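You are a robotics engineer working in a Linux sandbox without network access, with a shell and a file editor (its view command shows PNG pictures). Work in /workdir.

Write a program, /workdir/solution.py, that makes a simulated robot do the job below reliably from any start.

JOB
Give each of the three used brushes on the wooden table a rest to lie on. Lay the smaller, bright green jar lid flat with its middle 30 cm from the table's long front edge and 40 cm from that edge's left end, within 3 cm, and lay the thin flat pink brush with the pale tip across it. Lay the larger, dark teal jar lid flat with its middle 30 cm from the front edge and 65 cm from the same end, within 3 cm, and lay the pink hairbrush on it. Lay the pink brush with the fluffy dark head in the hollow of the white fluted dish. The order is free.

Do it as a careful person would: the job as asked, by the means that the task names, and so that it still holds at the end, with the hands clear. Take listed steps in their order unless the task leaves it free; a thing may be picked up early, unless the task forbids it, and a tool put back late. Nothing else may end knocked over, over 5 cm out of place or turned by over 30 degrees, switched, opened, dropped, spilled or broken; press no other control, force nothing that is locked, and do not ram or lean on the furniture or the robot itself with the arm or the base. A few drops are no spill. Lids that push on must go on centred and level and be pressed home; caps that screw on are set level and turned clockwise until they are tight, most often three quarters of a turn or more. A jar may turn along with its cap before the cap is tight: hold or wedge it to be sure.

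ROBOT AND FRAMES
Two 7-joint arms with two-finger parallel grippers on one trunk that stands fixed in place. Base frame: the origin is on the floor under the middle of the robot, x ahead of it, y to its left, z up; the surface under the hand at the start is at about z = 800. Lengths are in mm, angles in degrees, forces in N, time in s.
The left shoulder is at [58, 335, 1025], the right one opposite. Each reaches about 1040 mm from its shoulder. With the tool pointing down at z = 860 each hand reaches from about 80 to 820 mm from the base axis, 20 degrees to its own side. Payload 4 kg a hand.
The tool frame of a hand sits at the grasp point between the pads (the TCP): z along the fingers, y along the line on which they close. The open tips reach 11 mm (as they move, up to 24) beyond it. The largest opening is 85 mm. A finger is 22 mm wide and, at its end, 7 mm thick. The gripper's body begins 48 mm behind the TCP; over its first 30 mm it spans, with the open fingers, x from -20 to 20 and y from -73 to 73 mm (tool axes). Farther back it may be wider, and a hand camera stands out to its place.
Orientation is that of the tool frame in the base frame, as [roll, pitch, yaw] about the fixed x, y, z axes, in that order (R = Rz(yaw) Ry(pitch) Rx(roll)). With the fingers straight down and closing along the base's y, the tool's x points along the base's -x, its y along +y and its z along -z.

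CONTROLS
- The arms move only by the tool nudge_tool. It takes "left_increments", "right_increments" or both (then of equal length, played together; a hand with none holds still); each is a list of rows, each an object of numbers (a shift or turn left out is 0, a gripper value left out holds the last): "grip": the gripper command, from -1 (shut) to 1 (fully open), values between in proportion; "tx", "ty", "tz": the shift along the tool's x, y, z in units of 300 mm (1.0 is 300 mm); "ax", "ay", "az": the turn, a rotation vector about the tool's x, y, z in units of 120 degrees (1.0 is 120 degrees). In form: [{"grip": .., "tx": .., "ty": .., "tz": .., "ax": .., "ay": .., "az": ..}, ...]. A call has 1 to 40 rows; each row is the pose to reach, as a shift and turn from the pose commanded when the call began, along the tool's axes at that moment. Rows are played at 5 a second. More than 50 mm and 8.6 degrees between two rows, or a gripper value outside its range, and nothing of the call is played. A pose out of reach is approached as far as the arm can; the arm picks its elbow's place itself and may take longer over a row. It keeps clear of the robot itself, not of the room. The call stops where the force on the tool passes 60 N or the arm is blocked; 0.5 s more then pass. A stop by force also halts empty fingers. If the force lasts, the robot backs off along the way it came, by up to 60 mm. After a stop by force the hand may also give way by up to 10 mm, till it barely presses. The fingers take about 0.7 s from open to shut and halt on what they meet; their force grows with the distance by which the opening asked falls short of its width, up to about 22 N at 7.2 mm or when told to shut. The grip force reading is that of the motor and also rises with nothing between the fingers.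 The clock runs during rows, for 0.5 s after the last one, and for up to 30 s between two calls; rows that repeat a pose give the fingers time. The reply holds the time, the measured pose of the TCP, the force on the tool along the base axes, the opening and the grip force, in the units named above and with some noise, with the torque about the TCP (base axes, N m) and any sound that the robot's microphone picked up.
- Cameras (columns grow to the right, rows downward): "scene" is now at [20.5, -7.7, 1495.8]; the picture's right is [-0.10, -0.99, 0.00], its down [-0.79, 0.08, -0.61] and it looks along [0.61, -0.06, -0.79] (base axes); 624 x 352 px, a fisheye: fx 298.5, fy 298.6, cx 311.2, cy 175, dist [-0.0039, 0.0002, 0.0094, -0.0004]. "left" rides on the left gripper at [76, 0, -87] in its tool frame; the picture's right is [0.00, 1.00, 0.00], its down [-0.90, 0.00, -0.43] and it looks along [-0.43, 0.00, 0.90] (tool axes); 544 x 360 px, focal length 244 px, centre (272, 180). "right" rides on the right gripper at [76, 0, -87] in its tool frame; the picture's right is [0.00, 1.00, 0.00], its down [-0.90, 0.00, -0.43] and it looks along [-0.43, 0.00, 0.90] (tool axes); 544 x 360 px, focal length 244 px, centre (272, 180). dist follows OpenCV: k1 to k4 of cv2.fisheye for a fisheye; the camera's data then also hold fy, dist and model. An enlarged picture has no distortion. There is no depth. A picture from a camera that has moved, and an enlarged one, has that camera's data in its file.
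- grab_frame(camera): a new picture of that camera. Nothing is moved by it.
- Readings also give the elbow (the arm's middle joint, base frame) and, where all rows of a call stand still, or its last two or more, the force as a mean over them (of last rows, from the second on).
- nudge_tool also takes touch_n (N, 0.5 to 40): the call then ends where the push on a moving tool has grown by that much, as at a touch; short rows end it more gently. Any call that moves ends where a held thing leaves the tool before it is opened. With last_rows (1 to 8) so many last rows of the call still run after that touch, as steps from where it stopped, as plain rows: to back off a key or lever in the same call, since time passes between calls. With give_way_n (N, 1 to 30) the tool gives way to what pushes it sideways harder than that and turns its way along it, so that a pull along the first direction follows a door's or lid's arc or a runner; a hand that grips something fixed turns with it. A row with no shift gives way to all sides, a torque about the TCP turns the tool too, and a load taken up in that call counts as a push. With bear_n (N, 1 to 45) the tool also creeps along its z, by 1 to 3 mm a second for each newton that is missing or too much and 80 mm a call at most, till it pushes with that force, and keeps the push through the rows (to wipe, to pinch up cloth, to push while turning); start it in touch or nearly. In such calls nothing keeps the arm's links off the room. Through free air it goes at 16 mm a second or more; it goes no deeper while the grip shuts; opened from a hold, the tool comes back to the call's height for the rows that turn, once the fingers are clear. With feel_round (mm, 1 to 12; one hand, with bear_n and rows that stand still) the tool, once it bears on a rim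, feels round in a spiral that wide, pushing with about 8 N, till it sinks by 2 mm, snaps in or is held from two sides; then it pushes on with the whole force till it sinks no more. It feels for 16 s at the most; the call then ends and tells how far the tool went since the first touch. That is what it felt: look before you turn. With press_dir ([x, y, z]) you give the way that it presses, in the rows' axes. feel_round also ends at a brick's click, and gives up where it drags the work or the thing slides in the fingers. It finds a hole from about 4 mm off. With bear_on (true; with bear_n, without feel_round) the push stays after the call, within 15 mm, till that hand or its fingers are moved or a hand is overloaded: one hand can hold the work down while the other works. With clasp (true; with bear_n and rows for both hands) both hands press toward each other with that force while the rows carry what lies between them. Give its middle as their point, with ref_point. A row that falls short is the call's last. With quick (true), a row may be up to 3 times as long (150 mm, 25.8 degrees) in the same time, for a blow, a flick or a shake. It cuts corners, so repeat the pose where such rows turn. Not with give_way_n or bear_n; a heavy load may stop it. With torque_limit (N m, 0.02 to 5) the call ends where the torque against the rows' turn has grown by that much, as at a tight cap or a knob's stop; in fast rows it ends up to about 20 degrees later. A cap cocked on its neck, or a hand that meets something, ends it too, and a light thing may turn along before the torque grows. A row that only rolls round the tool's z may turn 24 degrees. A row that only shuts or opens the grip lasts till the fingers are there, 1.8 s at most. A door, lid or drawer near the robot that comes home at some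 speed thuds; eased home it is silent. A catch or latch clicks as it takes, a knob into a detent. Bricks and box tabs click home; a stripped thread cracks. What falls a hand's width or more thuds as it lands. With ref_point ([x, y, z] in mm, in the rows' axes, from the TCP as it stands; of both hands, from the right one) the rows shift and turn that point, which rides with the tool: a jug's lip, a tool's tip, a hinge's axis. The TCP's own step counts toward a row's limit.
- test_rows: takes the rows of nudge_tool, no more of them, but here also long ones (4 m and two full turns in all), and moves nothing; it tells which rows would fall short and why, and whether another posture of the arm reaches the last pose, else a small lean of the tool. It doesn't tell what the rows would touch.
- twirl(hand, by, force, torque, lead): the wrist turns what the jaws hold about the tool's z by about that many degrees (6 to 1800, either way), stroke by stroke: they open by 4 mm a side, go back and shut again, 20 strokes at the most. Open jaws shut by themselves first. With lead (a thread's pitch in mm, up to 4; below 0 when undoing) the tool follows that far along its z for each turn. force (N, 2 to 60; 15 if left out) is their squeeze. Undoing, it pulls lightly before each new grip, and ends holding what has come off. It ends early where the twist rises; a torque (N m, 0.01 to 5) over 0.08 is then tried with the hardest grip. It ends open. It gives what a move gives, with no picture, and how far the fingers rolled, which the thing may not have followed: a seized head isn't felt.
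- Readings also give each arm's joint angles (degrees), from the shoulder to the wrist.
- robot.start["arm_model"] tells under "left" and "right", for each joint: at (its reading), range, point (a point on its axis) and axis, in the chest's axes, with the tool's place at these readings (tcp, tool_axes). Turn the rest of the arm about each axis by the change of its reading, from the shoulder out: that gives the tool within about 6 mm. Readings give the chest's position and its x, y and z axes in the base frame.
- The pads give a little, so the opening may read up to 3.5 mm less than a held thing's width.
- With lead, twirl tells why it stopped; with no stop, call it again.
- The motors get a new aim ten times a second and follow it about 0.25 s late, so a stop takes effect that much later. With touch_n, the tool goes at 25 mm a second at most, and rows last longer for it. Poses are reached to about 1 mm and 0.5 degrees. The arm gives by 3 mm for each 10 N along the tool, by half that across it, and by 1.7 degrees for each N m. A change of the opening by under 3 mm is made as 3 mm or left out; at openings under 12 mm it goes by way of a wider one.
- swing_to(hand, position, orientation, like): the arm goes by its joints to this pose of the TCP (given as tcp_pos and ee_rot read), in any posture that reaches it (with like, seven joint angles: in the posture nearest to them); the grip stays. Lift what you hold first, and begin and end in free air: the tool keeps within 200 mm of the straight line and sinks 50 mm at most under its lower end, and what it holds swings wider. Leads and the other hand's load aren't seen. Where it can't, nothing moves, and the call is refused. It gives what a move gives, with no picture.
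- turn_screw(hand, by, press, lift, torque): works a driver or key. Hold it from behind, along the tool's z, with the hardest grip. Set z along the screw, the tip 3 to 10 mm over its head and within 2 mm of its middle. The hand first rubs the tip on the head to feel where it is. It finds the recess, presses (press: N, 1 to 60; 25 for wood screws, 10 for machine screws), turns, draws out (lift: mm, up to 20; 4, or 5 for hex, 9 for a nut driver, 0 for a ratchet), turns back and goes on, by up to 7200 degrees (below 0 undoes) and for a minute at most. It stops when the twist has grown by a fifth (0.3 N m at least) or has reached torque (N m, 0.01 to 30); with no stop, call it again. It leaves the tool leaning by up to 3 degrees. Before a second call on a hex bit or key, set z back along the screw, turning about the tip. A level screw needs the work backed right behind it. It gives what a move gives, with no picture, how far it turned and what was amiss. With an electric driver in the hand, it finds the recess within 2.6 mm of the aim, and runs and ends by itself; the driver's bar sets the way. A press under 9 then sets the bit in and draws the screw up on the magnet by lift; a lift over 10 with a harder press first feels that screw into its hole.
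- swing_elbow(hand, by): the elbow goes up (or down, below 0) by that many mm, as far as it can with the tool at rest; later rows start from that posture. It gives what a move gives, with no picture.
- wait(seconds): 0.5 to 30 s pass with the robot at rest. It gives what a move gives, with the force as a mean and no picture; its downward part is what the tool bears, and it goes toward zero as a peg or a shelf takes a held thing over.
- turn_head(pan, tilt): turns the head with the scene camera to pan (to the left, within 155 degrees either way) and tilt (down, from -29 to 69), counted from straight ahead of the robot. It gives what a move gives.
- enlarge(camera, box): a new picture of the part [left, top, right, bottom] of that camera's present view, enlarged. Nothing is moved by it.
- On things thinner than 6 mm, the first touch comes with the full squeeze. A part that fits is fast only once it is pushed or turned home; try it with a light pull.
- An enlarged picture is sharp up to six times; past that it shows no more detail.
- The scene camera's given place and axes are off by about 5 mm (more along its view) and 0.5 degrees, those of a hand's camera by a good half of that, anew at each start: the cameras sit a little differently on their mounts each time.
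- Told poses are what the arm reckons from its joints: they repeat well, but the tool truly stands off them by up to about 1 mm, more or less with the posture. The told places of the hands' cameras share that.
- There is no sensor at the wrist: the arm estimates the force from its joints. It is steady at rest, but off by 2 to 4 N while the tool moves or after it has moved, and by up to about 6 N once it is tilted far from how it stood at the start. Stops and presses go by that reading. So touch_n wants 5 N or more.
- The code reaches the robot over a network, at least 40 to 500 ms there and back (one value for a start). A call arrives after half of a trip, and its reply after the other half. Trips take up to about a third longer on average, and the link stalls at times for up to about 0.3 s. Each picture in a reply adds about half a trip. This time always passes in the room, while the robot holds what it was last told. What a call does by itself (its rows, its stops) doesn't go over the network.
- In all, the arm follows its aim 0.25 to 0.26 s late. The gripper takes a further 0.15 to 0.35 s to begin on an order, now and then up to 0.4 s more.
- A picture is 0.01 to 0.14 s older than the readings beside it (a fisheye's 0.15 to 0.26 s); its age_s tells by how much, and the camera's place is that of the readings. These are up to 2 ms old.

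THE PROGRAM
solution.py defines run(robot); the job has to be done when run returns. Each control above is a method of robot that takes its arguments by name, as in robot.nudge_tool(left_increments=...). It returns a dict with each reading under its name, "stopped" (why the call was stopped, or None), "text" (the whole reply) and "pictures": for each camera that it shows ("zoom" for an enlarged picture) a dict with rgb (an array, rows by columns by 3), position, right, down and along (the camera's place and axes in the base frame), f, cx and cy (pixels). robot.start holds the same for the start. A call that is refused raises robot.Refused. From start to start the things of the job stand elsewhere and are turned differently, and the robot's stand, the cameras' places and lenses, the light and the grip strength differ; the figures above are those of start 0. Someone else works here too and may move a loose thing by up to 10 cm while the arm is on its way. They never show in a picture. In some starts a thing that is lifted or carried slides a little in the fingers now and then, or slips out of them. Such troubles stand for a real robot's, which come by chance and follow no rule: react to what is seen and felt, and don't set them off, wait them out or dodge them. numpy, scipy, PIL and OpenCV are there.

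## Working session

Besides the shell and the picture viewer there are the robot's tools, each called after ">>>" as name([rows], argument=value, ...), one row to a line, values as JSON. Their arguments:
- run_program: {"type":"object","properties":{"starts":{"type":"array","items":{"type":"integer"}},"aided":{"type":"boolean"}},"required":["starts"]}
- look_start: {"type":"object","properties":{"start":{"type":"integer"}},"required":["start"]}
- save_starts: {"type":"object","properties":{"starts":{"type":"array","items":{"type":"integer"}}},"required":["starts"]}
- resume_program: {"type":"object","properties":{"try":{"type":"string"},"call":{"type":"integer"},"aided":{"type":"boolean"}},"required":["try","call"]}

Start 0 reads:
time_s: 0.0
left_tcp_pos: [481.3, 251.6, 1060.6]
left_ee_rot: [-180.0, 0.0, 179.9]
left_force: [0.0, 0.0, 0.0]
left_ft_torque: [0.0, 0.0, 0.0]
left_gripper_width: 85.1
left_gripper_force: 0.0
left_joint angles: [-21.4, 22.7, -47.3, 82.9, 16.7, 81.6, 154.0]
left_elbow: [205.0, 395.0, 1415.0]
right_tcp_pos: [424.2, -177.3, 1061.6]
right_ee_rot: [-179.9, 0.0, -179.9]
right_force: [0.0, 0.0, 0.0]
right_ft_torque: [0.0, 0.0, 0.0]
right_gripper_width: 85.1
right_gripper_force: 0.0
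right_joint angles: [-15.4, 18.8, -52.3, 88.7, 15.1, 79.9, 142.1]
right_elbow: [183.9, -372.1, 1425.0]
chest position: [0.0, 0.0, 1024.9]
chest axes: [[1.0, -0.0002, 0.0], [0.0002, 1.0, 0.0], [0.0, 0.0, 1.0]]
head pan, tilt: [-5.8, 52.4]
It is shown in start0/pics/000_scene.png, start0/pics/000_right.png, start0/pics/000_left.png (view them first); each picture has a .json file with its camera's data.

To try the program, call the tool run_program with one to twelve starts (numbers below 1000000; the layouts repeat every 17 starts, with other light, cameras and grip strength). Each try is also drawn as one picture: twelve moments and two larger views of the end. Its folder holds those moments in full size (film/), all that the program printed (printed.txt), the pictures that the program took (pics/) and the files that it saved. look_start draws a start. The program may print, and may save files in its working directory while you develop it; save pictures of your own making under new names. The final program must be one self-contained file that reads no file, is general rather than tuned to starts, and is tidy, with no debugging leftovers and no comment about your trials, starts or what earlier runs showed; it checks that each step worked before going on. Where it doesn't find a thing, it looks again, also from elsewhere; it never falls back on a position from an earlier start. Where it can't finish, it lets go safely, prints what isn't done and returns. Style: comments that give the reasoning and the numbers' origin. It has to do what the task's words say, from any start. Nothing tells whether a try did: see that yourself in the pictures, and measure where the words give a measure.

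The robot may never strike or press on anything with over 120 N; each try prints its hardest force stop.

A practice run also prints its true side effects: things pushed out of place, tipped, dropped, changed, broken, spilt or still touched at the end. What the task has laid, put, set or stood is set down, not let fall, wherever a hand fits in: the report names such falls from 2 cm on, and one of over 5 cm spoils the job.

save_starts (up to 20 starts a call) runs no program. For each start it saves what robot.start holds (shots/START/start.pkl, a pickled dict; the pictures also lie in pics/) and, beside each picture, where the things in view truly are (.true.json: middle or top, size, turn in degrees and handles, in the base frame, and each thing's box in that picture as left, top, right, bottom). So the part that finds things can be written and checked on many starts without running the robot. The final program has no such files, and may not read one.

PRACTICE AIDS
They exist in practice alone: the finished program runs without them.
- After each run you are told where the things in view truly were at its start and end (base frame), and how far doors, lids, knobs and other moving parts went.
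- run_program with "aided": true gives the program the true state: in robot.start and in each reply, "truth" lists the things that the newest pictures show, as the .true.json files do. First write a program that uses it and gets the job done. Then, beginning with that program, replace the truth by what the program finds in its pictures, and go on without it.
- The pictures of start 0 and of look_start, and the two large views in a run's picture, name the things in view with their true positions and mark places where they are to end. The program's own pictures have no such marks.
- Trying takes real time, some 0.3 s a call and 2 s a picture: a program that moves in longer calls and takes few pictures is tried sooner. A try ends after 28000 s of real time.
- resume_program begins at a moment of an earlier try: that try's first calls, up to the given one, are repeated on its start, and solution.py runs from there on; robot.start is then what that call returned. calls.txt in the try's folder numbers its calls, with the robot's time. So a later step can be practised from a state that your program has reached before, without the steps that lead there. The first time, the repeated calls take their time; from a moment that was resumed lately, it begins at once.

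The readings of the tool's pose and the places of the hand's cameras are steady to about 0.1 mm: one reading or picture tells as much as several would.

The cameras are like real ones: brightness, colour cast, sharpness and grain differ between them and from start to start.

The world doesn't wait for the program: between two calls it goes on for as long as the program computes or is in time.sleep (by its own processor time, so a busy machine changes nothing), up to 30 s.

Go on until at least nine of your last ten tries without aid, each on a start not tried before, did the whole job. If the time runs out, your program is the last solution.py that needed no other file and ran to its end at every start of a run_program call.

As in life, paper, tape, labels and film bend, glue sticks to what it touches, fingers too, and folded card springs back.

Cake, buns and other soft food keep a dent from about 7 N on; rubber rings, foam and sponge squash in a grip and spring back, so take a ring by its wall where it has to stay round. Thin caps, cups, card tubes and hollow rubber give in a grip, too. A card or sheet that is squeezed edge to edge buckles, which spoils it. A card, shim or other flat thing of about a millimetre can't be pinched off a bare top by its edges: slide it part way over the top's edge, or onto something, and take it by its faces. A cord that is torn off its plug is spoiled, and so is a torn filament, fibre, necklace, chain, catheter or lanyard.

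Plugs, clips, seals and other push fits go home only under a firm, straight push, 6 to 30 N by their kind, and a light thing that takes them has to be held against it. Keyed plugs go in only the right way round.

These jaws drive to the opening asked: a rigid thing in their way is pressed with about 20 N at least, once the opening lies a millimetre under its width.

```bash
cd /workdir; ls -laR . | head -50; cat start0/pics/*.json; nproc; free -g; python3 -c "import cv2, scipy, numpy; print(cv2.__version__, scipy.__version__, numpy.__version__)"; python3 --version
```

```text
.:
total 16
drwxr-xr-x  4 agent agent 4096 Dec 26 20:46 .
drwxr-xr-x 22 root  root  4096 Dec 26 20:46 ..
drwxr-xr-x  2 agent agent 4096 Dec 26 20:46 pics
drwxr-xr-x  3 agent agent 4096 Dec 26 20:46 start0

./pics:
total 8
drwxr-xr-x 2 agent agent 4096 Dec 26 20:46 .
drwxr-xr-x 4 agent agent 4096 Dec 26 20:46 ..

./start0:
total 12
drwxr-xr-x 3 agent agent 4096 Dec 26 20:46 .
drwxr-xr-x 4 agent agent 4096 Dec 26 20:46 ..
drwxr-xr-x 2 agent agent 4096 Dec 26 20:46 pics

./start0/pics:
total 812
drwxr-xr-x 2 agent agent   4096 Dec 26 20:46 .
drwxr-xr-x 3 agent agent   4096 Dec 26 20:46 ..
-rw-r--r-- 1 agent agent    193 Jan  1  1970 000_left.json
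-rw-r--r-- 1 agent agent 256243 Jan  1  1970 000_left.png
-rw-r--r-- 1 agent agent    196 Jan  1  1970 000_right.json
-rw-r--r-- 1 agent agent 291134 Jan  1  1970 000_right.png
-rw-r--r-- 1 agent agent    272 Jan  1  1970 000_scene.json
-rw-r--r-- 1 agent agent 256678 Jan  1  1970 000_scene.png
{"position": [404.9, 252.5, 1148.3], "right": [0.0025, 1.0, -0.0004], "down": [0.902, -0.0022, 0.4318], "along": [0.4318, -0.0014, -0.902], "f": 243.5, "cx": 272.0, "cy": 180.0, "age_s": 0.047}{"position": [347.3, -177.7, 1148.3], "right": [-0.0026, 1.0, -0.0019], "down": [0.9015, 0.0032, 0.4328], "along": [0.4328, -0.0006, -0.9015], "f": 243.5, "cx": 272.0, "cy": 180.0, "age_s": 0.029}{"position": [20.5, -7.7, 1495.8], "right": [-0.1005, -0.9949, 0.0], "down": [-0.7888, 0.0797, -0.6095], "along": [0.6064, -0.0612, -0.7928], "f": 298.5, "cx": 311.2, "cy": 175.0, "fy": 298.6, "dist": [-0.0039, 0.0002, 0.0094, -0.0004], "model": "fisheye", "age_s": 0.229}2
               total        used        free      shared  buff/cache   available
Mem:               3           0           3           0           0           3
Swap:              0           0           0
4.12.0 1.16.1 2.3.5
Python 3.13.15
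```

View /workdir/start0/pics/000_scene.png

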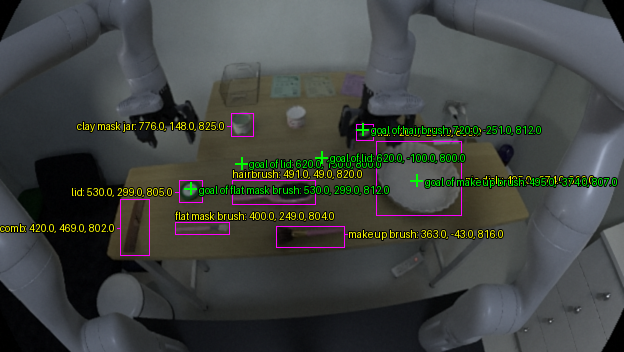

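View /workdir/start0/pics/000_right.png

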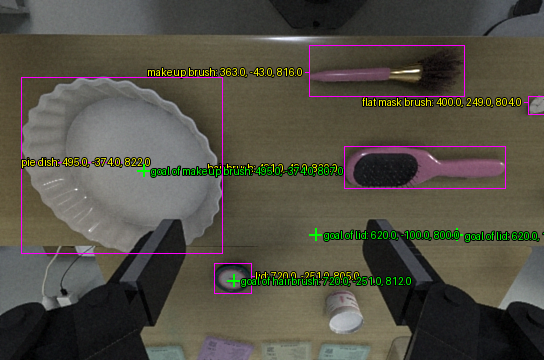

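View /workdir/start0/pics/000_left.png

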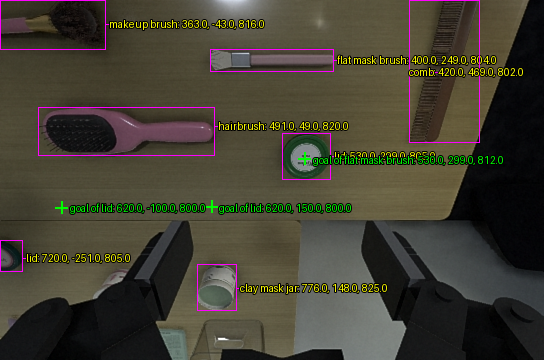

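>>> save_starts(starts=[0,1,2,3,4,5,6,7,8,9,10,11,12,13,14,15,16])

```text
shots/0: start.pkl, pics/000_scene.true.json, pics/000_right.true.json, pics/000_left.true.json
shots/1: start.pkl, pics/000_scene.true.json, pics/000_right.true.json, pics/000_left.true.json
shots/2: start.pkl, pics/000_scene.true.json, pics/000_right.true.json, pics/000_left.true.json
shots/3: start.pkl, pics/000_scene.true.json, pics/000_right.true.json, pics/000_left.true.json
shots/4: start.pkl, pics/000_scene.true.json, pics/000_right.true.json, pics/000_left.true.json
shots/5: start.pkl, pics/000_scene.true.json, pics/000_right.true.json, pics/000_left.true.json
shots/6: start.pkl, pics/000_scene.true.json, pics/000_right.true.json, pics/000_left.true.json
shots/7: start.pkl, pics/000_scene.true.json, pics/000_right.true.json, pics/000_left.true.json
shots/8: start.pkl, pics/000_scene.true.json, pics/000_right.true.json, pics/000_left.true.json
shots/9: start.pkl, pics/000_scene.true.json, pics/000_right.true.json, pics/000_left.true.json
shots/10: start.pkl, pics/000_scene.true.json, pics/000_right.true.json, pics/000_left.true.json
shots/11: start.pkl, pics/000_scene.true.json, pics/000_right.true.json, pics/000_left.true.json
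shots/12: start.pkl, pics/000_scene.true.json, pics/000_right.true.json, pics/000_left.true.json
shots/13: start.pkl, pics/000_scene.true.json, pics/000_right.true.json, pics/000_left.true.json
shots/14: start.pkl, pics/000_scene.true.json, pics/000_right.true.json, pics/000_left.true.json
shots/15: start.pkl, pics/000_scene.true.json, pics/000_right.true.json, pics/000_left.true.json
shots/16: start.pkl, pics/000_scene.true.json, pics/000_right.true.json, pics/000_left.true.json
```

```bash
cd /workdir; ls -la shots/0 shots/0/pics; cat shots/0/pics/000_scene.true.json; echo; python3 -c "
import pickle
s=pickle.load(open('shots/0/start.pkl','rb'))
for k,v in s.items():
    if k=='pictures':
        for c,p in v.items(): print(c,{a:(b if a!='rgb' else b.shape) for a,b in p.items()})
    else: print(k,':',v)
"
```

```text
shots/0:
total 1808
drwxr-xr-x  3 agent agent    4096 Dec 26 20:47 .
drwxr-xr-x 19 agent agent    4096 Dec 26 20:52 ..
drwxr-xr-x  2 agent agent    4096 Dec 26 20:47 pics
-rw-r--r--  1 agent agent 1838788 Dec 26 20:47 start.pkl

shots/0/pics:
total 824
drwxr-xr-x 2 agent agent   4096 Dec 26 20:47 .
drwxr-xr-x 3 agent agent   4096 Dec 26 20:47 ..
-rw-r--r-- 1 agent agent    193 Jan  1  1970 000_left.json
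-rw-r--r-- 1 agent agent 253532 Jan  1  1970 000_left.png
-rw-r--r-- 1 agent agent   1541 Jan  1  1970 000_left.true.json
-rw-r--r-- 1 agent agent    196 Jan  1  1970 000_right.json
-rw-r--r-- 1 agent agent 299293 Jan  1  1970 000_right.png
-rw-r--r-- 1 agent agent   1491 Jan  1  1970 000_right.true.json
-rw-r--r-- 1 agent agent    272 Jan  1  1970 000_scene.json
-rw-r--r-- 1 agent agent 250495 Jan  1  1970 000_scene.png
-rw-r--r-- 1 agent agent   1583 Jan  1  1970 000_scene.true.json
{"time_s": 0.0, "things": [{"name": "lid", "centre": [530.0, 299.0, 805.0], "size": [72.0, 72.0, 10.0], "yaw": -90.0, "tilt": 0, "foot_top_z": [800.0, 809.0], "box": [179, 180, 202, 202]}, {"name": "wooden table", "top": [835.0, -100.0, 800.0], "size": [770.0, 510.0], "yaw": -90.0}, {"name": "flat mask brush", "centre": [400.0, 249.0, 804.0], "size": [155.0, 24.0, 8.0], "yaw": -90.0, "tilt": 0, "foot_top_z": [800.0, 808.0], "box": [175, 222, 229, 234]}, {"name": "lid", "centre": [720.0, -251.0, 805.0], "size": [72.0, 72.0, 10.0], "yaw": -90.0, "tilt": 0, "foot_top_z": [800.0, 809.0], "box": [356, 124, 373, 140]}, {"name": "hairbrush", "centre": [491.0, 49.0, 820.0], "size": [234.0, 68.0, 40.0], "yaw": -90.0, "tilt": 3, "foot_top_z": [798.0, 842.0], "handles": [[490.0, 119.0, 809.0]], "box": [232, 180, 315, 204]}, {"name": "makeup brush", "centre": [363.0, -43.0, 816.0], "size": [173.0, 31.0, 31.0], "yaw": 93.0, "tilt": 0, "foot_top_z": [800.0, 831.0], "box": [276, 226, 344, 247]}, {"name": "dish", "top": [495.0, -374.0, 807.0], "size": [158.0, 158.0], "yaw": 87.0}, {"name": "pie dish", "centre": [495.0, -374.0, 822.0], "size": [252.0, 254.0, 45.0], "yaw": 87.0, "tilt": 0, "foot_top_z": [800.0, 845.0], "box": [376, 141, 461, 215]}, {"name": "comb", "centre": [420.0, 469.0, 802.0], "size": [175.0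, 40.0, 4.0], "yaw": 0.0, "tilt": 0, "foot_top_z": [800.0, 804.0], "box": [120, 199, 149, 255]}, {"name": "clay mask jar", "centre": [776.0, 148.0, 825.0], "size": [64.0, 64.0, 49.0], "yaw": 84.0, "tilt": 0, "foot_top_z": [800.0, 849.0], "box": [231, 113, 253, 136]}]}
stopped : None
text : time_s: 0.0
left_tcp_pos: [481.3, 251.6, 1060.6]
left_ee_rot: [-180.0, 0.0, 179.9]
left_force: [0.0, 0.0, 0.0]
left_ft_torque: [0.0, 0.0, 0.0]
left_gripper_width: 85.1
left_gripper_force: 0.0
left_joint angles: [-21.4, 22.7, -47.3, 82.9, 16.7, 81.6, 154.0]
left_elbow: [205.0, 395.0, 1415.0]
right_tcp_pos: [424.2, -177.3, 1061.6]
right_ee_rot: [-179.9, 0.0, -179.9]
right_force: [0.0, 0.0, 0.0]
right_ft_torque: [0.0, 0.0, 0.0]
right_gripper_width: 85.1
right_gripper_force: 0.0
right_joint angles: [-15.4, 18.8, -52.3, 88.7, 15.1, 79.9, 142.1]
right_elbow: [183.9, -372.1, 1425.0]
chest position: [0.0, 0.0, 1024.9]
chest axes: [[1.0, -0.0002, 0.0], [0.0002, 1.0, 0.0], [0.0, 0.0, 1.0]]
head pan, tilt: [-5.8, 52.4]
time_s : 0.0
left_tcp_pos : [481.3, 251.6, 1060.6]
left_ee_rot : [-180.0, 0.0, 179.9]
left_force : [0.0, 0.0, 0.0]
left_ft_torque : [0.0, 0.0, 0.0]
left_gripper_width : 85.1
left_gripper_force : 0.0
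left_joint angles : [-21.4, 22.7, -47.3, 82.9, 16.7, 81.6, 154.0]
left_elbow : [205.0, 395.0, 1415.0]
right_tcp_pos : [424.2, -177.3, 1061.6]
right_ee_rot : [-179.9, 0.0, -179.9]
right_force : [0.0, 0.0, 0.0]
right_ft_torque : [0.0, 0.0, 0.0]
right_gripper_width : 85.1
right_gripper_force : 0.0
right_joint angles : [-15.4, 18.8, -52.3, 88.7, 15.1, 79.9, 142.1]
right_elbow : [183.9, -372.1, 1425.0]
chest position : [0.0, 0.0, 1024.9]
chest axes : [[1.0, -0.0002, 0.0], [0.0002, 1.0, 0.0], [0.0, 0.0, 1.0]]
head pan, tilt : [-5.8, 52.4]
scene {'position': array([  20.5,   -7.7, 1495.8]), 'right': array([-0.1005, -0.9949,  0.    ]), 'down': array([-0.7888,  0.0797, -0.6095]), 'along': array([ 0.6064, -0.0612, -0.7928]), 'f': 298.5, 'cx': 311.2, 'cy': 175.0, 'fy': 298.6, 'dist': array([-0.0039,  0.0002,  0.0094, -0.0004]), 'model': 'fisheye', 'age_s': 0.229, 'rgb': (352, 624, 3)}
right {'position': array([ 347.3, -177.7, 1148.3]), 'right': array([-0.0026,  1.    , -0.0019]), 'down': array([0.9015, 0.0032, 0.4328]), 'along': array([ 4.328e-01, -6.000e-04, -9.015e-01]), 'f': 243.5, 'cx': 272.0, 'cy': 180.0, 'age_s': 0.029, 'rgb': (360, 544, 3)}
left {'position': array([ 404.9,  252.5, 1148.3]), 'right': array([ 2.5e-03,  1.0e+00, -4.0e-04]), 'down': array([ 0.902 , -0.0022,  0.4318]), 'along': array([ 0.4318, -0.0014, -0.902 ]), 'f': 243.5, 'cx': 272.0, 'cy': 180.0, 'age_s': 0.047, 'rgb': (360, 544, 3)}
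arm_model : {'left': {'at': [-21.39, 22.74, -47.32, 82.95, 16.66, 81.55, 153.99], 'range': [[-175.0, 175.0], [-126.0, 126.0], [-175.0, 175.0], [2.0, 145.0], [-175.0, 175.0], [-117.0, 117.0], [-175.0, 175.0]], 'point': [[60.0, 330.0, -128.4], [58.0, 335.0, 0.0], [131.4, 370.6, 194.0], [204.7, 394.7, 389.9], [387.4, 298.2, 361.1], [481.3, 251.9, 345.5], [481.2, 251.7, 178.0]], 'axis': [[0.0, 0.0, -1.0], [-0.3647, 0.9311, 0.0], [0.36, 0.141, 0.9223], [0.3841, 0.8785, -0.2842], [0.888, -0.4358, -0.1469], [0.4405, 0.8978, -0.0006], [-0.0003, -0.0006, -1.0]], 'slides': [False, False, False, False, False, False, False], 'tcp': [481.2, 251.6, 36.0], 'tool_axes': [[-1.0, 0.0021, 0.0003], [0.0021, 1.0, -0.0006], [-0.0003, -0.0006, -1.0]]}, 'right': {'at': [-15.41, 18.79, -52.27, 88.72, 15.12, 79.9, 142.1], 'range': [[-175.0, 175.0], [-126.0, 126.0], [-175.0, 175.0], [2.0, 145.0], [-175.0, 175.0], [-117.0, 117.0], [-175.0, 175.0]], 'point': [[60.0, -330.0, -128.4], [58.6, -335.2, 0.0], [122.2, -359.3, 199.2], [184.0, -372.3, 400.0], [342.0, -240.9, 364.9], [424.0, -176.5, 346.3], [424.1, -176.7, 178.8]], 'axis': [[0.0, 0.0, 1.0], [0.2656, 0.9641, 0.0], [-0.3105, 0.0856, -0.9467], [-0.5593, 0.7889, 0.2547], [-0.7753, -0.6065, 0.1759], [-0.6164, 0.7874, -0.0021], [-0.0009, 0.002, 1.0]], 'slides': [False, False, False, False, False, False, False], 'tcp': [424.2, -177.0, 36.8], 'tool_axes': [[-1.0, -0.0027, -0.0009], [-0.0027, 1.0, -0.002], [0.0009, -0.002, -1.0]]}}
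```

View /workdir/shots/0/pics/000_scene.png

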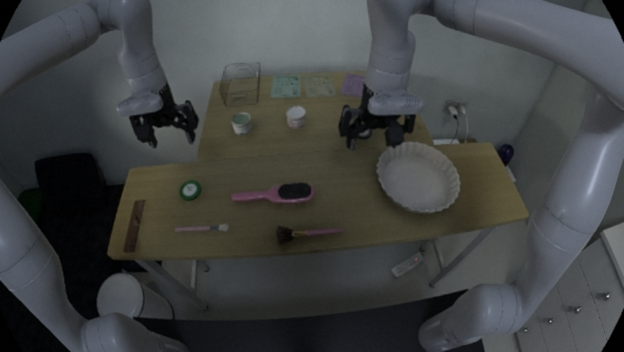

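```bash
cd /workdir; python3 -c "
import json,pickle
for s in range(17):
    d={}
    for c in ['scene','left','right']:
        for t in json.load(open(f'shots/{s}/pics/000_{c}.true.json'))['things']:
            key=(t['name'],tuple(t.get('centre',t.get('top'))))
            d[key]=t
    st=pickle.load(open(f'shots/{s}/start.pkl','rb'))
    print('== start',s, st['left_tcp_pos'],st['left_ee_rot'],st['right_tcp_pos'],st['right_ee_rot'],st['head pan, tilt'],st['chest position'],st['pictures']['scene']['position'])
    for k in sorted(d):
        t=d[k]; print('   ',t['name'],t.get('centre',t.get('top')),t['size'],t['yaw'],t.get('tilt'),t.get('foot_top_z'),t.get('handles',''))
"
python3 -c "
import cv2,numpy as np
ims=[cv2.imread(f'shots/{s}/pics/000_scene.png') for s in range(17)]
for i,im in enumerate(ims): cv2.putText(im,str(i),(10,30),0,1,(0,255,255),2)
ims.append(ims[0]*0)
cv2.imwrite('pics/m0.png',np.vstack([np.hstack(ims[i*3:i*3+3]) for i in range(3)]))
cv2.imwrite('pics/m1.png',np.vstack([np.hstack(ims[i*3:i*3+3]) for i in range(3,6)]))
"
```

```text
== start 0 [481.3, 251.6, 1060.6] [-180.0, 0.0, 179.9] [424.2, -177.3, 1061.6] [-179.9, 0.0, -179.9] [-5.8, 52.4] [0.0, 0.0, 1024.9] [  20.5   -7.7 1495.8]
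    clay mask jar [776.0, 148.0, 825.0] [64.0, 64.0, 49.0] 84.0 0 [800.0, 849.0] 
    comb [420.0, 469.0, 802.0] [175.0, 40.0, 4.0] 0.0 0 [800.0, 804.0] 
    dish [495.0, -374.0, 807.0] [158.0, 158.0] 87.0 None None 
    flat mask brush [400.0, 249.0, 804.0] [155.0, 24.0, 8.0] -90.0 0 [800.0, 808.0] 
    hairbrush [491.0, 49.0, 820.0] [234.0, 68.0, 40.0] -90.0 3 [798.0, 842.0] [[490.0, 119.0, 809.0]]
    lid [530.0, 299.0, 805.0] [72.0, 72.0, 10.0] -90.0 0 [800.0, 809.0] 
    lid [720.0, -251.0, 805.0] [72.0, 72.0, 10.0] -90.0 0 [800.0, 809.0] 
    makeup brush [363.0, -43.0, 816.0] [173.0, 31.0, 31.0] 93.0 0 [800.0, 831.0] 
    pie dish [495.0, -374.0, 822.0] [252.0, 254.0, 45.0] 87.0 0 [800.0, 845.0] 
    wooden table [835.0, -100.0, 800.0] [770.0, 510.0] -90.0 None None 
== start 1 [442.1, 125.1, 1122.2] [180.0, -0.1, 179.9] [479.9, -255.2, 1037.9] [180.0, 0.0, 179.8] [-14.6, 53.5] [-0.1, -0.0, 1024.8] [  17.3  -19.1 1494.5]
    comb [470.0, 384.0, 802.0] [175.0, 40.0, 4.0] 0.0 0 [800.0, 804.0] 
    dish [494.0, -489.0, 807.0] [158.0, 158.0] -72.0 None None 
    face cream jar [820.0, -84.0, 825.0] [64.0, 64.0, 49.0] 174.0 0 [800.0, 849.0] 
    flat mask brush [457.0, 161.0, 804.0] [155.0, 24.0, 8.0] 104.0 0 [800.0, 808.0] 
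    hairbrush [541.0, -36.0, 820.0] [234.0, 68.0, 40.0] -90.0 3 [798.0, 842.0] [[540.0, 34.0, 809.0]]
    lid [580.0, 214.0, 805.0] [72.0, 72.0, 10.0] -90.0 0 [800.0, 809.0] 
    lid [770.0, -336.0, 805.0] [72.0, 72.0, 10.0] -90.0 0 [800.0, 809.0] 
    makeup brush [430.0, -86.0, 816.0] [173.0, 31.0, 31.0] -90.0 0 [800.0, 831.0] 
    pie dish [494.0, -489.0, 822.0] [252.0, 254.0, 45.0] -72.0 0 [800.0, 845.0] 
    wooden table [885.0, -100.0, 800.0] [770.0, 510.0] -90.0 None None 
== start 2 [485.6, 244.4, 1071.2] [-180.0, 0.0, 180.0] [444.0, -119.9, 1056.3] [-180.0, 0.0, -180.0] [8.4, 68.8] [-0.2, 0.0, 1024.8] [6.0000e-01 8.4000e+00 1.4767e+03]
    clay mask jar [755.0, 150.0, 825.0] [64.0, 64.0, 49.0] -90.0 0 [800.0, 849.0] 
    comb [385.0, 490.0, 802.0] [175.0, 40.0, 4.0] 0.0 0 [800.0, 804.0] 
    dish [452.0, -355.0, 807.0] [158.0, 158.0] -142.0 None None 
    face cream jar [780.0, -25.0, 825.0] [64.0, 64.0, 49.0] -34.0 0 [800.0, 849.0] 
    flat mask brush [360.0, 285.0, 804.0] [155.0, 24.0, 8.0] 72.0 0 [800.0, 808.0] 
    hairbrush [456.0, 70.0, 820.0] [234.0, 68.0, 40.0] -90.0 3 [798.0, 842.0] [[455.0, 140.0, 809.0]]
    lid [495.0, 320.0, 805.0] [72.0, 72.0, 10.0] -90.0 0 [800.0, 809.0] 
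    lid [685.0, -230.0, 805.0] [72.0, 72.0, 10.0] -90.0 0 [800.0, 809.0] 
    makeup brush [345.0, 20.0, 816.0] [173.0, 31.0, 31.0] -90.0 0 [800.0, 831.0] 
    pie dish [452.0, -355.0, 822.0] [252.0, 254.0, 45.0] -142.0 0 [800.0, 845.0] 
    wooden table [835.0, -50.0, 800.0] [770.0, 510.0] -90.0 None None 
== start 3 [443.8, 119.0, 1085.1] [180.0, 0.0, 179.9] [443.4, -314.5, 1087.2] [-180.0, 0.0, 179.9] [-32.7, 52.7] [0.0, -0.2, 1024.9] [   8.4  -41.4 1495.6]
    clay mask jar [769.0, 15.0, 825.0] [64.0, 64.0, 49.0] 95.0 0 [800.0, 849.0] 
    comb [420.0, 350.0, 802.0] [175.0, 40.0, 4.0] 0.0 0 [800.0, 804.0] 
    dish [455.0, -448.0, 807.0] [158.0, 158.0] 80.0 None None 
    flat mask brush [400.0, 130.0, 804.0] [155.0, 24.0, 8.0] -90.0 0 [800.0, 808.0] 
    hairbrush [491.0, -70.0, 820.0] [234.0, 68.0, 40.0] -90.0 3 [798.0, 842.0] [[490.0, 0.0, 809.0]]
    lid [530.0, 180.0, 805.0] [72.0, 72.0, 10.0] -90.0 0 [800.0, 809.0] 
    lid [720.0, -370.0, 805.0] [72.0, 72.0, 10.0] -90.0 0 [800.0, 809.0] 
    makeup brush [395.0, -104.0, 816.0] [173.0, 31.0, 31.0] -85.0 0 [800.0, 831.0] 
    pie dish [455.0, -448.0, 822.0] [252.0, 254.0, 45.0] 80.0 0 [800.0, 845.0] 
    wooden table [835.0, -100.0, 800.0] [770.0, 510.0] -90.0 None None 
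== start 4 [448.2, 100.4, 1075.1] [-180.0, 0.0, -180.0] [397.8, -231.2, 1103.3] [179.9, 0.0, -180.0] [10.6, 63.3] [0.0, 0.1, 1024.8] [   7.2   11.9 1482.4]
    clay mask jar [764.0, 12.0, 825.0] [64.0, 64.0, 49.0] 77.0 0 [800.0, 849.0] 
    comb [420.0, 366.0, 802.0] [175.0, 40.0, 4.0] 0.0 0 [800.0, 804.0] 
    dish [455.0, -416.0, 807.0] [158.0, 158.0] 64.0 None None 
    flat mask brush [400.0, 146.0, 804.0] [155.0, 24.0, 8.0] -90.0 0 [800.0, 808.0] 
    hairbrush [491.0, -54.0, 820.0] [234.0, 68.0, 40.0] -90.0 3 [798.0, 842.0] [[490.0, 16.0, 809.0]]
    lid [530.0, 196.0, 805.0] [72.0, 72.0, 10.0] -90.0 0 [800.0, 809.0] 
    lid [720.0, -354.0, 805.0] [72.0, 72.0, 10.0] -90.0 0 [800.0, 809.0] 
    makeup brush [380.0, -104.0, 816.0] [173.0, 31.0, 31.0] -90.0 0 [800.0, 831.0] 
    pie dish [455.0, -416.0, 822.0] [252.0, 254.0, 45.0] 64.0 0 [800.0, 845.0] 
    wooden table [835.0, -100.0, 800.0] [770.0, 510.0] -90.0 None None 
== start 5 [495.6, 222.2, 1065.7] [180.0, 0.0, 180.0] [477.8, -259.1, 1061.7] [180.0, 0.0, 179.9] [-27.7, 60.4] [0.0, -0.1, 1024.8] [   4.1  -31.6 1485.8]
    clay mask jar [757.0, 100.0, 825.0] [64.0, 64.0, 49.0] -90.0 0 [800.0, 849.0] 
    comb [387.0, 440.0, 802.0] [175.0, 40.0, 4.0] 0.0 0 [800.0, 804.0] 
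    dish [458.0, -415.0, 807.0] [158.0, 158.0] -112.0 None None 
    face cream jar [729.0, -47.0, 825.0] [64.0, 64.0, 49.0] -150.0 0 [800.0, 849.0] 
    flat mask brush [367.0, 220.0, 804.0] [155.0, 24.0, 8.0] -90.0 0 [800.0, 808.0] 
    hairbrush [458.0, 20.0, 820.0] [234.0, 68.0, 40.0] -90.0 3 [798.0, 842.0] [[457.0, 90.0, 809.0]]
    lid [497.0, 270.0, 805.0] [72.0, 72.0, 10.0] -90.0 0 [800.0, 809.0] 
    lid [687.0, -280.0, 805.0] [72.0, 72.0, 10.0] -90.0 0 [800.0, 809.0] 
    makeup brush [347.0, -30.0, 816.0] [173.0, 31.0, 31.0] -90.0 0 [800.0, 831.0] 
    pie dish [458.0, -415.0, 822.0] [252.0, 254.0, 45.0] -112.0 0 [800.0, 845.0] 
    wooden table [835.0, -100.0, 800.0] [770.0, 510.0] -90.0 None None 
== start 6 [423.3, 178.1, 1084.4] [-180.0, -0.1, 179.9] [451.7, -301.7, 1076.6] [179.8, 0.0, 179.9] [-8.6, 42.4] [0.1, -0.1, 1024.7] [  29.   -12.9 1510.2]
    clay mask jar [740.0, 85.0, 825.0] [64.0, 64.0, 49.0] -90.0 0 [800.0, 849.0] 
    comb [370.0, 425.0, 802.0] [175.0, 40.0, 4.0] 0.0 0 [800.0, 804.0] 
    dish [388.0, -403.0, 807.0] [158.0, 158.0] 84.0 None None 
    face cream jar [711.0, -51.0, 825.0] [64.0, 64.0, 49.0] 101.0 0 [800.0, 849.0] 
    flat mask brush [340.0, 203.0, 804.0] [155.0, 24.0, 8.0] -153.0 0 [800.0, 808.0] 
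    hairbrush [441.0, 5.0, 820.0] [234.0, 68.0, 40.0] -90.0 3 [798.0, 842.0] [[440.0, 75.0, 809.0]]
    lid [480.0, 255.0, 805.0] [72.0, 72.0, 10.0] -90.0 0 [800.0, 809.0] 
    lid [670.0, -295.0, 805.0] [72.0, 72.0, 10.0] -90.0 0 [800.0, 809.0] 
    makeup brush [311.0, -35.0, 816.0] [173.0, 31.0, 31.0] -85.0 0 [800.0, 831.0] 
    pie dish [388.0, -403.0, 822.0] [252.0, 254.0, 45.0] 84.0 0 [800.0, 845.0] 
    wooden table [785.0, -150.0, 800.0] [770.0, 510.0] -90.0 None None 
== start 7 [439.4, 134.7, 1063.9] [-179.9, 0.0, 180.0] [493.7, -345.3, 1052.1] [180.0, 0.1, -180.0] [-20.6, 45.5] [0.0, -0.0, 1024.9] [  22.   -29.3 1505.6]
    clay mask jar [805.0, 42.0, 825.0] [64.0, 64.0, 49.0] 32.0 0 [800.0, 849.0] 
    comb [420.0, 382.0, 802.0] [175.0, 40.0, 4.0] 0.0 0 [800.0, 804.0] 
    dish [471.0, -526.0, 807.0] [158.0, 158.0] -156.0 None None 
    face cream jar [778.0, -89.0, 825.0] [64.0, 64.0, 49.0] -140.0 0 [800.0, 849.0] 
    flat mask brush [398.0, 178.0, 804.0] [155.0, 24.0, 8.0] 58.0 0 [800.0, 808.0] 
    hairbrush [491.0, -38.0, 820.0] [234.0, 68.0, 40.0] -90.0 3 [798.0, 842.0] [[490.0, 32.0, 809.0]]
    lid [530.0, 212.0, 805.0] [72.0, 72.0, 10.0] -90.0 0 [800.0, 809.0] 
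    lid [720.0, -338.0, 805.0] [72.0, 72.0, 10.0] -90.0 0 [800.0, 809.0] 
    makeup brush [380.0, -88.0, 816.0] [173.0, 31.0, 31.0] -90.0 0 [800.0, 831.0] 
    pie dish [471.0, -526.0, 822.0] [252.0, 254.0, 45.0] -156.0 0 [800.0, 845.0] 
    wooden table [835.0, -50.0, 800.0] [770.0, 510.0] -90.0 None None 
== start 8 [374.6, 24.4, 1040.2] [179.9, 0.0, 179.9] [444.4, -368.4, 1060.3] [180.0, 0.0, 180.0] [-12.6, 65.6] [-0.0, 0.1, 1024.8] [   4.   -13.5 1479.9]
    comb [420.0, 316.0, 802.0] [175.0, 40.0, 4.0] 0.0 0 [800.0, 804.0] 
    dish [466.0, -579.0, 807.0] [158.0, 158.0] 62.0 None None 
    flat mask brush [403.0, 121.0, 804.0] [155.0, 24.0, 8.0] 93.0 0 [800.0, 808.0] 
    hairbrush [487.0, -120.0, 820.0] [234.0, 68.0, 40.0] -112.0 3 [798.0, 842.0] [[512.0, -55.0, 809.0]]
    lid [530.0, 146.0, 805.0] [72.0, 72.0, 10.0] -90.0 0 [800.0, 809.0] 
    lid [720.0, -404.0, 805.0] [72.0, 72.0, 10.0] -90.0 0 [800.0, 809.0] 
    makeup brush [380.0, -154.0, 816.0] [173.0, 31.0, 31.0] -90.0 0 [800.0, 831.0] 
    pie dish [466.0, -579.0, 822.0] [252.0, 254.0, 45.0] 62.0 0 [800.0, 845.0] 
    wooden table [835.0, -150.0, 800.0] [770.0, 510.0] -90.0 None None 
== start 9 [438.9, 137.0, 1082.7] [-180.0, 0.0, 180.0] [499.7, -214.9, 1022.5] [180.0, 0.1, 180.0] [-27.7, 42.2] [0.1, 0.1, 1024.8] [  20.3  -40.  1510.4]
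    clay mask jar [739.0, 92.0, 825.0] [64.0, 64.0, 49.0] -121.0 0 [800.0, 849.0] 
    comb [387.0, 440.0, 802.0] [175.0, 40.0, 4.0] 0.0 0 [800.0, 804.0] 
    dish [432.0, -310.0, 807.0] [158.0, 158.0] 73.0 None None 
    face cream jar [733.0, -77.0, 825.0] [64.0, 64.0, 49.0] -108.0 0 [800.0, 849.0] 
    flat mask brush [356.0, 231.0, 804.0] [155.0, 24.0, 8.0] 112.0 0 [800.0, 808.0] 
    hairbrush [458.0, 20.0, 820.0] [234.0, 68.0, 40.0] -90.0 3 [798.0, 842.0] [[457.0, 90.0, 809.0]]
    lid [497.0, 270.0, 805.0] [72.0, 72.0, 10.0] -90.0 0 [800.0, 809.0] 
    lid [687.0, -280.0, 805.0] [72.0, 72.0, 10.0] -90.0 0 [800.0, 809.0] 
    makeup brush [347.0, -30.0, 816.0] [173.0, 31.0, 31.0] -90.0 0 [800.0, 831.0] 
    pie dish [432.0, -310.0, 822.0] [252.0, 254.0, 45.0] 73.0 0 [800.0, 845.0] 
    wooden table [835.0, -100.0, 800.0] [770.0, 510.0] -90.0 None None 
== start 10 [515.7, 171.0, 1033.4] [-180.0, -0.1, 180.0] [458.8, -291.7, 1084.2] [180.0, 0.0, 180.0] [-7.5, 56.6] [0.2, 0.1, 1024.9] [  15.7   -9.4 1490.5]
    clay mask jar [751.0, 80.0, 825.0] [64.0, 64.0, 49.0] -39.0 0 [800.0, 849.0] 
    comb [420.0, 417.0, 802.0] [175.0, 40.0, 4.0] 0.0 0 [800.0, 804.0] 
    dish [450.0, -476.0, 807.0] [158.0, 158.0] 150.0 None None 
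    face cream jar [778.0, -90.0, 825.0] [64.0, 64.0, 49.0] 87.0 0 [800.0, 849.0] 
    flat mask brush [410.0, 201.0, 804.0] [155.0, 24.0, 8.0] 101.0 0 [800.0, 808.0] 
    hairbrush [491.0, -3.0, 820.0] [234.0, 68.0, 40.0] -90.0 3 [798.0, 842.0] [[490.0, 67.0, 809.0]]
    lid [530.0, 247.0, 805.0] [72.0, 72.0, 10.0] -90.0 0 [800.0, 809.0] 
    lid [720.0, -303.0, 805.0] [72.0, 72.0, 10.0] -90.0 0 [800.0, 809.0] 
    makeup brush [380.0, -53.0, 816.0] [173.0, 31.0, 31.0] -90.0 0 [800.0, 831.0] 
    pie dish [450.0, -476.0, 822.0] [252.0, 254.0, 45.0] 150.0 0 [800.0, 845.0] 
== start 11 [425.7, 174.7, 1124.1] [180.0, 0.0, 179.9] [420.1, -186.4, 1090.0] [180.0, 0.0, 179.9] [-18.6, 60.7] [-0.2, -0.1, 1024.7] [   8.   -21.5 1485.5]
    comb [470.0, 479.0, 802.0] [175.0, 40.0, 4.0] 0.0 0 [800.0, 804.0] 
    dish [559.0, -397.0, 807.0] [158.0, 158.0] -79.0 None None 
    flat mask brush [441.0, 255.0, 804.0] [155.0, 24.0, 8.0] 156.0 0 [800.0, 808.0] 
    hairbrush [541.0, 59.0, 820.0] [234.0, 68.0, 40.0] -90.0 3 [798.0, 842.0] [[540.0, 129.0, 809.0]]
    lid [580.0, 309.0, 805.0] [72.0, 72.0, 10.0] -90.0 0 [800.0, 809.0] 
    lid [770.0, -241.0, 805.0] [72.0, 72.0, 10.0] -90.0 0 [800.0, 809.0] 
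    makeup brush [430.0, 9.0, 816.0] [173.0, 31.0, 31.0] -90.0 0 [800.0, 831.0] 
    pie dish [559.0, -397.0, 822.0] [252.0, 254.0, 45.0] -79.0 0 [800.0, 845.0] 
    wooden table [885.0, -100.0, 800.0] [770.0, 510.0] -90.0 None None 
== start 12 [479.1, 553.7, 1028.0] [-180.0, 0.0, 179.9] [496.0, -423.5, 1038.6] [180.0, 0.1, 180.0] [-28.4, 42.3] [0.1, 0.1, 1024.9] [  19.6  -40.9 1510.3]
    comb [420.0, 309.0, 802.0] [175.0, 40.0, 4.0] 0.0 0 [800.0, 804.0] 
    dish [488.0, -597.0, 807.0] [158.0, 158.0] -7.0 None None 
    face cream jar [789.0, -206.0, 825.0] [64.0, 64.0, 49.0] 2.0 0 [800.0, 849.0] 
    flat mask brush [400.0, 89.0, 804.0] [155.0, 24.0, 8.0] -90.0 0 [800.0, 808.0] 
    hairbrush [491.0, -111.0, 820.0] [234.0, 68.0, 40.0] -90.0 3 [798.0, 842.0] [[490.0, -41.0, 809.0]]
    lid [530.0, 139.0, 805.0] [72.0, 72.0, 10.0] -90.0 0 [800.0, 809.0] 
    lid [720.0, -411.0, 805.0] [72.0, 72.0, 10.0] -90.0 0 [800.0, 809.0] 
    makeup brush [380.0, -161.0, 816.0] [173.0, 31.0, 31.0] -90.0 0 [800.0, 831.0] 
    pie dish [488.0, -597.0, 822.0] [252.0, 254.0, 45.0] -7.0 0 [800.0, 845.0] 
    wooden table [835.0, -150.0, 800.0] [770.0, 510.0] -90.0 None None 
== start 13 [446.9, 107.8, 1047.6] [-180.0, 0.0, 180.0] [404.5, -219.6, 1095.2] [180.0, 0.0, 179.9] [3.5, 48.7] [0.0, 0.2, 1024.8] [  24.3    4.9 1501. ]
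    clay mask jar [779.0, -12.0, 825.0] [64.0, 64.0, 49.0] -109.0 0 [800.0, 849.0] 
    comb [420.0, 321.0, 802.0] [175.0, 40.0, 4.0] 0.0 0 [800.0, 804.0] 
    dish [479.0, -412.0, 807.0] [158.0, 158.0] -21.0 None None 
    flat mask brush [394.0, 118.0, 804.0] [155.0, 24.0, 8.0] 146.0 0 [800.0, 808.0] 
    hairbrush [491.0, -99.0, 820.0] [234.0, 68.0, 40.0] -90.0 3 [798.0, 842.0] [[490.0, -29.0, 809.0]]
    lid [530.0, 151.0, 805.0] [72.0, 72.0, 10.0] -90.0 0 [800.0, 809.0] 
    lid [720.0, -399.0, 805.0] [72.0, 72.0, 10.0] -90.0 0 [800.0, 809.0] 
    makeup brush [380.0, -149.0, 816.0] [173.0, 31.0, 31.0] -90.0 0 [800.0, 831.0] 
    pie dish [479.0, -412.0, 822.0] [252.0, 254.0, 45.0] -21.0 0 [800.0, 845.0] 
    wooden table [835.0, -100.0, 800.0] [770.0, 510.0] -90.0 None None 
== start 14 [424.4, 177.4, 1102.3] [180.0, 0.0, 180.0] [469.9, -272.5, 1073.4] [180.0, 0.1, 180.0] [-5.9, 35.7] [0.0, 0.1, 1024.8] [  34.1   -9.4 1520.5]
    comb [420.0, 410.0, 802.0] [175.0, 40.0, 4.0] 0.0 0 [800.0, 804.0] 
    dish [521.0, -450.0, 807.0] [158.0, 158.0] -9.0 None None 
    flat mask brush [411.0, 209.0, 804.0] [155.0, 24.0, 8.0] 37.0 0 [800.0, 808.0] 
    hairbrush [491.0, -10.0, 820.0] [234.0, 68.0, 40.0] -90.0 3 [798.0, 842.0] [[490.0, 60.0, 809.0]]
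    lid [530.0, 240.0, 805.0] [72.0, 72.0, 10.0] -90.0 0 [800.0, 809.0] 
    lid [720.0, -310.0, 805.0] [72.0, 72.0, 10.0] -90.0 0 [800.0, 809.0] 
    makeup brush [380.0, -60.0, 816.0] [173.0, 31.0, 31.0] -90.0 0 [800.0, 831.0] 
    pie dish [521.0, -450.0, 822.0] [252.0, 254.0, 45.0] -9.0 0 [800.0, 845.0] 
    wooden table [835.0, -100.0, 800.0] [770.0, 510.0] -90.0 None None 
== start 15 [423.0, 180.1, 1095.6] [-180.0, 0.0, -180.0] [458.4, -290.7, 1080.2] [180.0, 0.1, 179.9] [0.0, 41.0] [0.0, -0.1, 1024.9] [3.1000e+01 1.0000e-01 1.5123e+03]
    comb [420.0, 409.0, 802.0] [175.0, 40.0, 4.0] 0.0 0 [800.0, 804.0] 
    dish [444.0, -513.0, 807.0] [158.0, 158.0] 58.0 None None 
    face cream jar [767.0, -104.0, 825.0] [64.0, 64.0, 49.0] 171.0 0 [800.0, 849.0] 
    flat mask brush [400.0, 189.0, 804.0] [155.0, 24.0, 8.0] -90.0 0 [800.0, 808.0] 
    hairbrush [491.0, -11.0, 820.0] [234.0, 68.0, 40.0] -90.0 3 [798.0, 842.0] [[490.0, 59.0, 809.0]]
    lid [530.0, 239.0, 805.0] [72.0, 72.0, 10.0] -90.0 0 [800.0, 809.0] 
    lid [720.0, -311.0, 805.0] [72.0, 72.0, 10.0] -90.0 0 [800.0, 809.0] 
    makeup brush [369.0, -51.0, 816.0] [173.0, 31.0, 31.0] -73.0 0 [800.0, 831.0] 
    pie dish [444.0, -513.0, 822.0] [252.0, 254.0, 45.0] 58.0 0 [800.0, 845.0] 
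    wooden table [835.0, -50.0, 800.0] [770.0, 510.0] -90.0 None None 
== start 16 [455.0, 67.4, 1070.5] [-180.0, 0.0, -180.0] [455.9, -295.6, 1088.7] [-180.0, 0.0, 179.9] [-17.0, 63.4] [-0.0, 0.1, 1024.7] [   5.4  -18.8 1482.3]
    comb [470.0, 343.0, 802.0] [175.0, 40.0, 4.0] 0.0 0 [800.0, 804.0] 
    dish [525.0, -493.0, 807.0] [158.0, 158.0] -158.0 None None 
    flat mask brush [450.0, 123.0, 804.0] [155.0, 24.0, 8.0] -90.0 0 [800.0, 808.0] 
    hairbrush [544.0, -145.0, 820.0] [234.0, 68.0, 40.0] 108.0 3 [798.0, 842.0] [[566.0, -211.0, 809.0]]
    lid [580.0, 173.0, 805.0] [72.0, 72.0, 10.0] -90.0 0 [800.0, 809.0] 
    lid [770.0, -377.0, 805.0] [72.0, 72.0, 10.0] -90.0 0 [800.0, 809.0] 
    makeup brush [430.0, -127.0, 816.0] [173.0, 31.0, 31.0] -90.0 0 [800.0, 831.0] 
    pie dish [525.0, -493.0, 822.0] [252.0, 254.0, 45.0] -158.0 0 [800.0, 845.0] 
```

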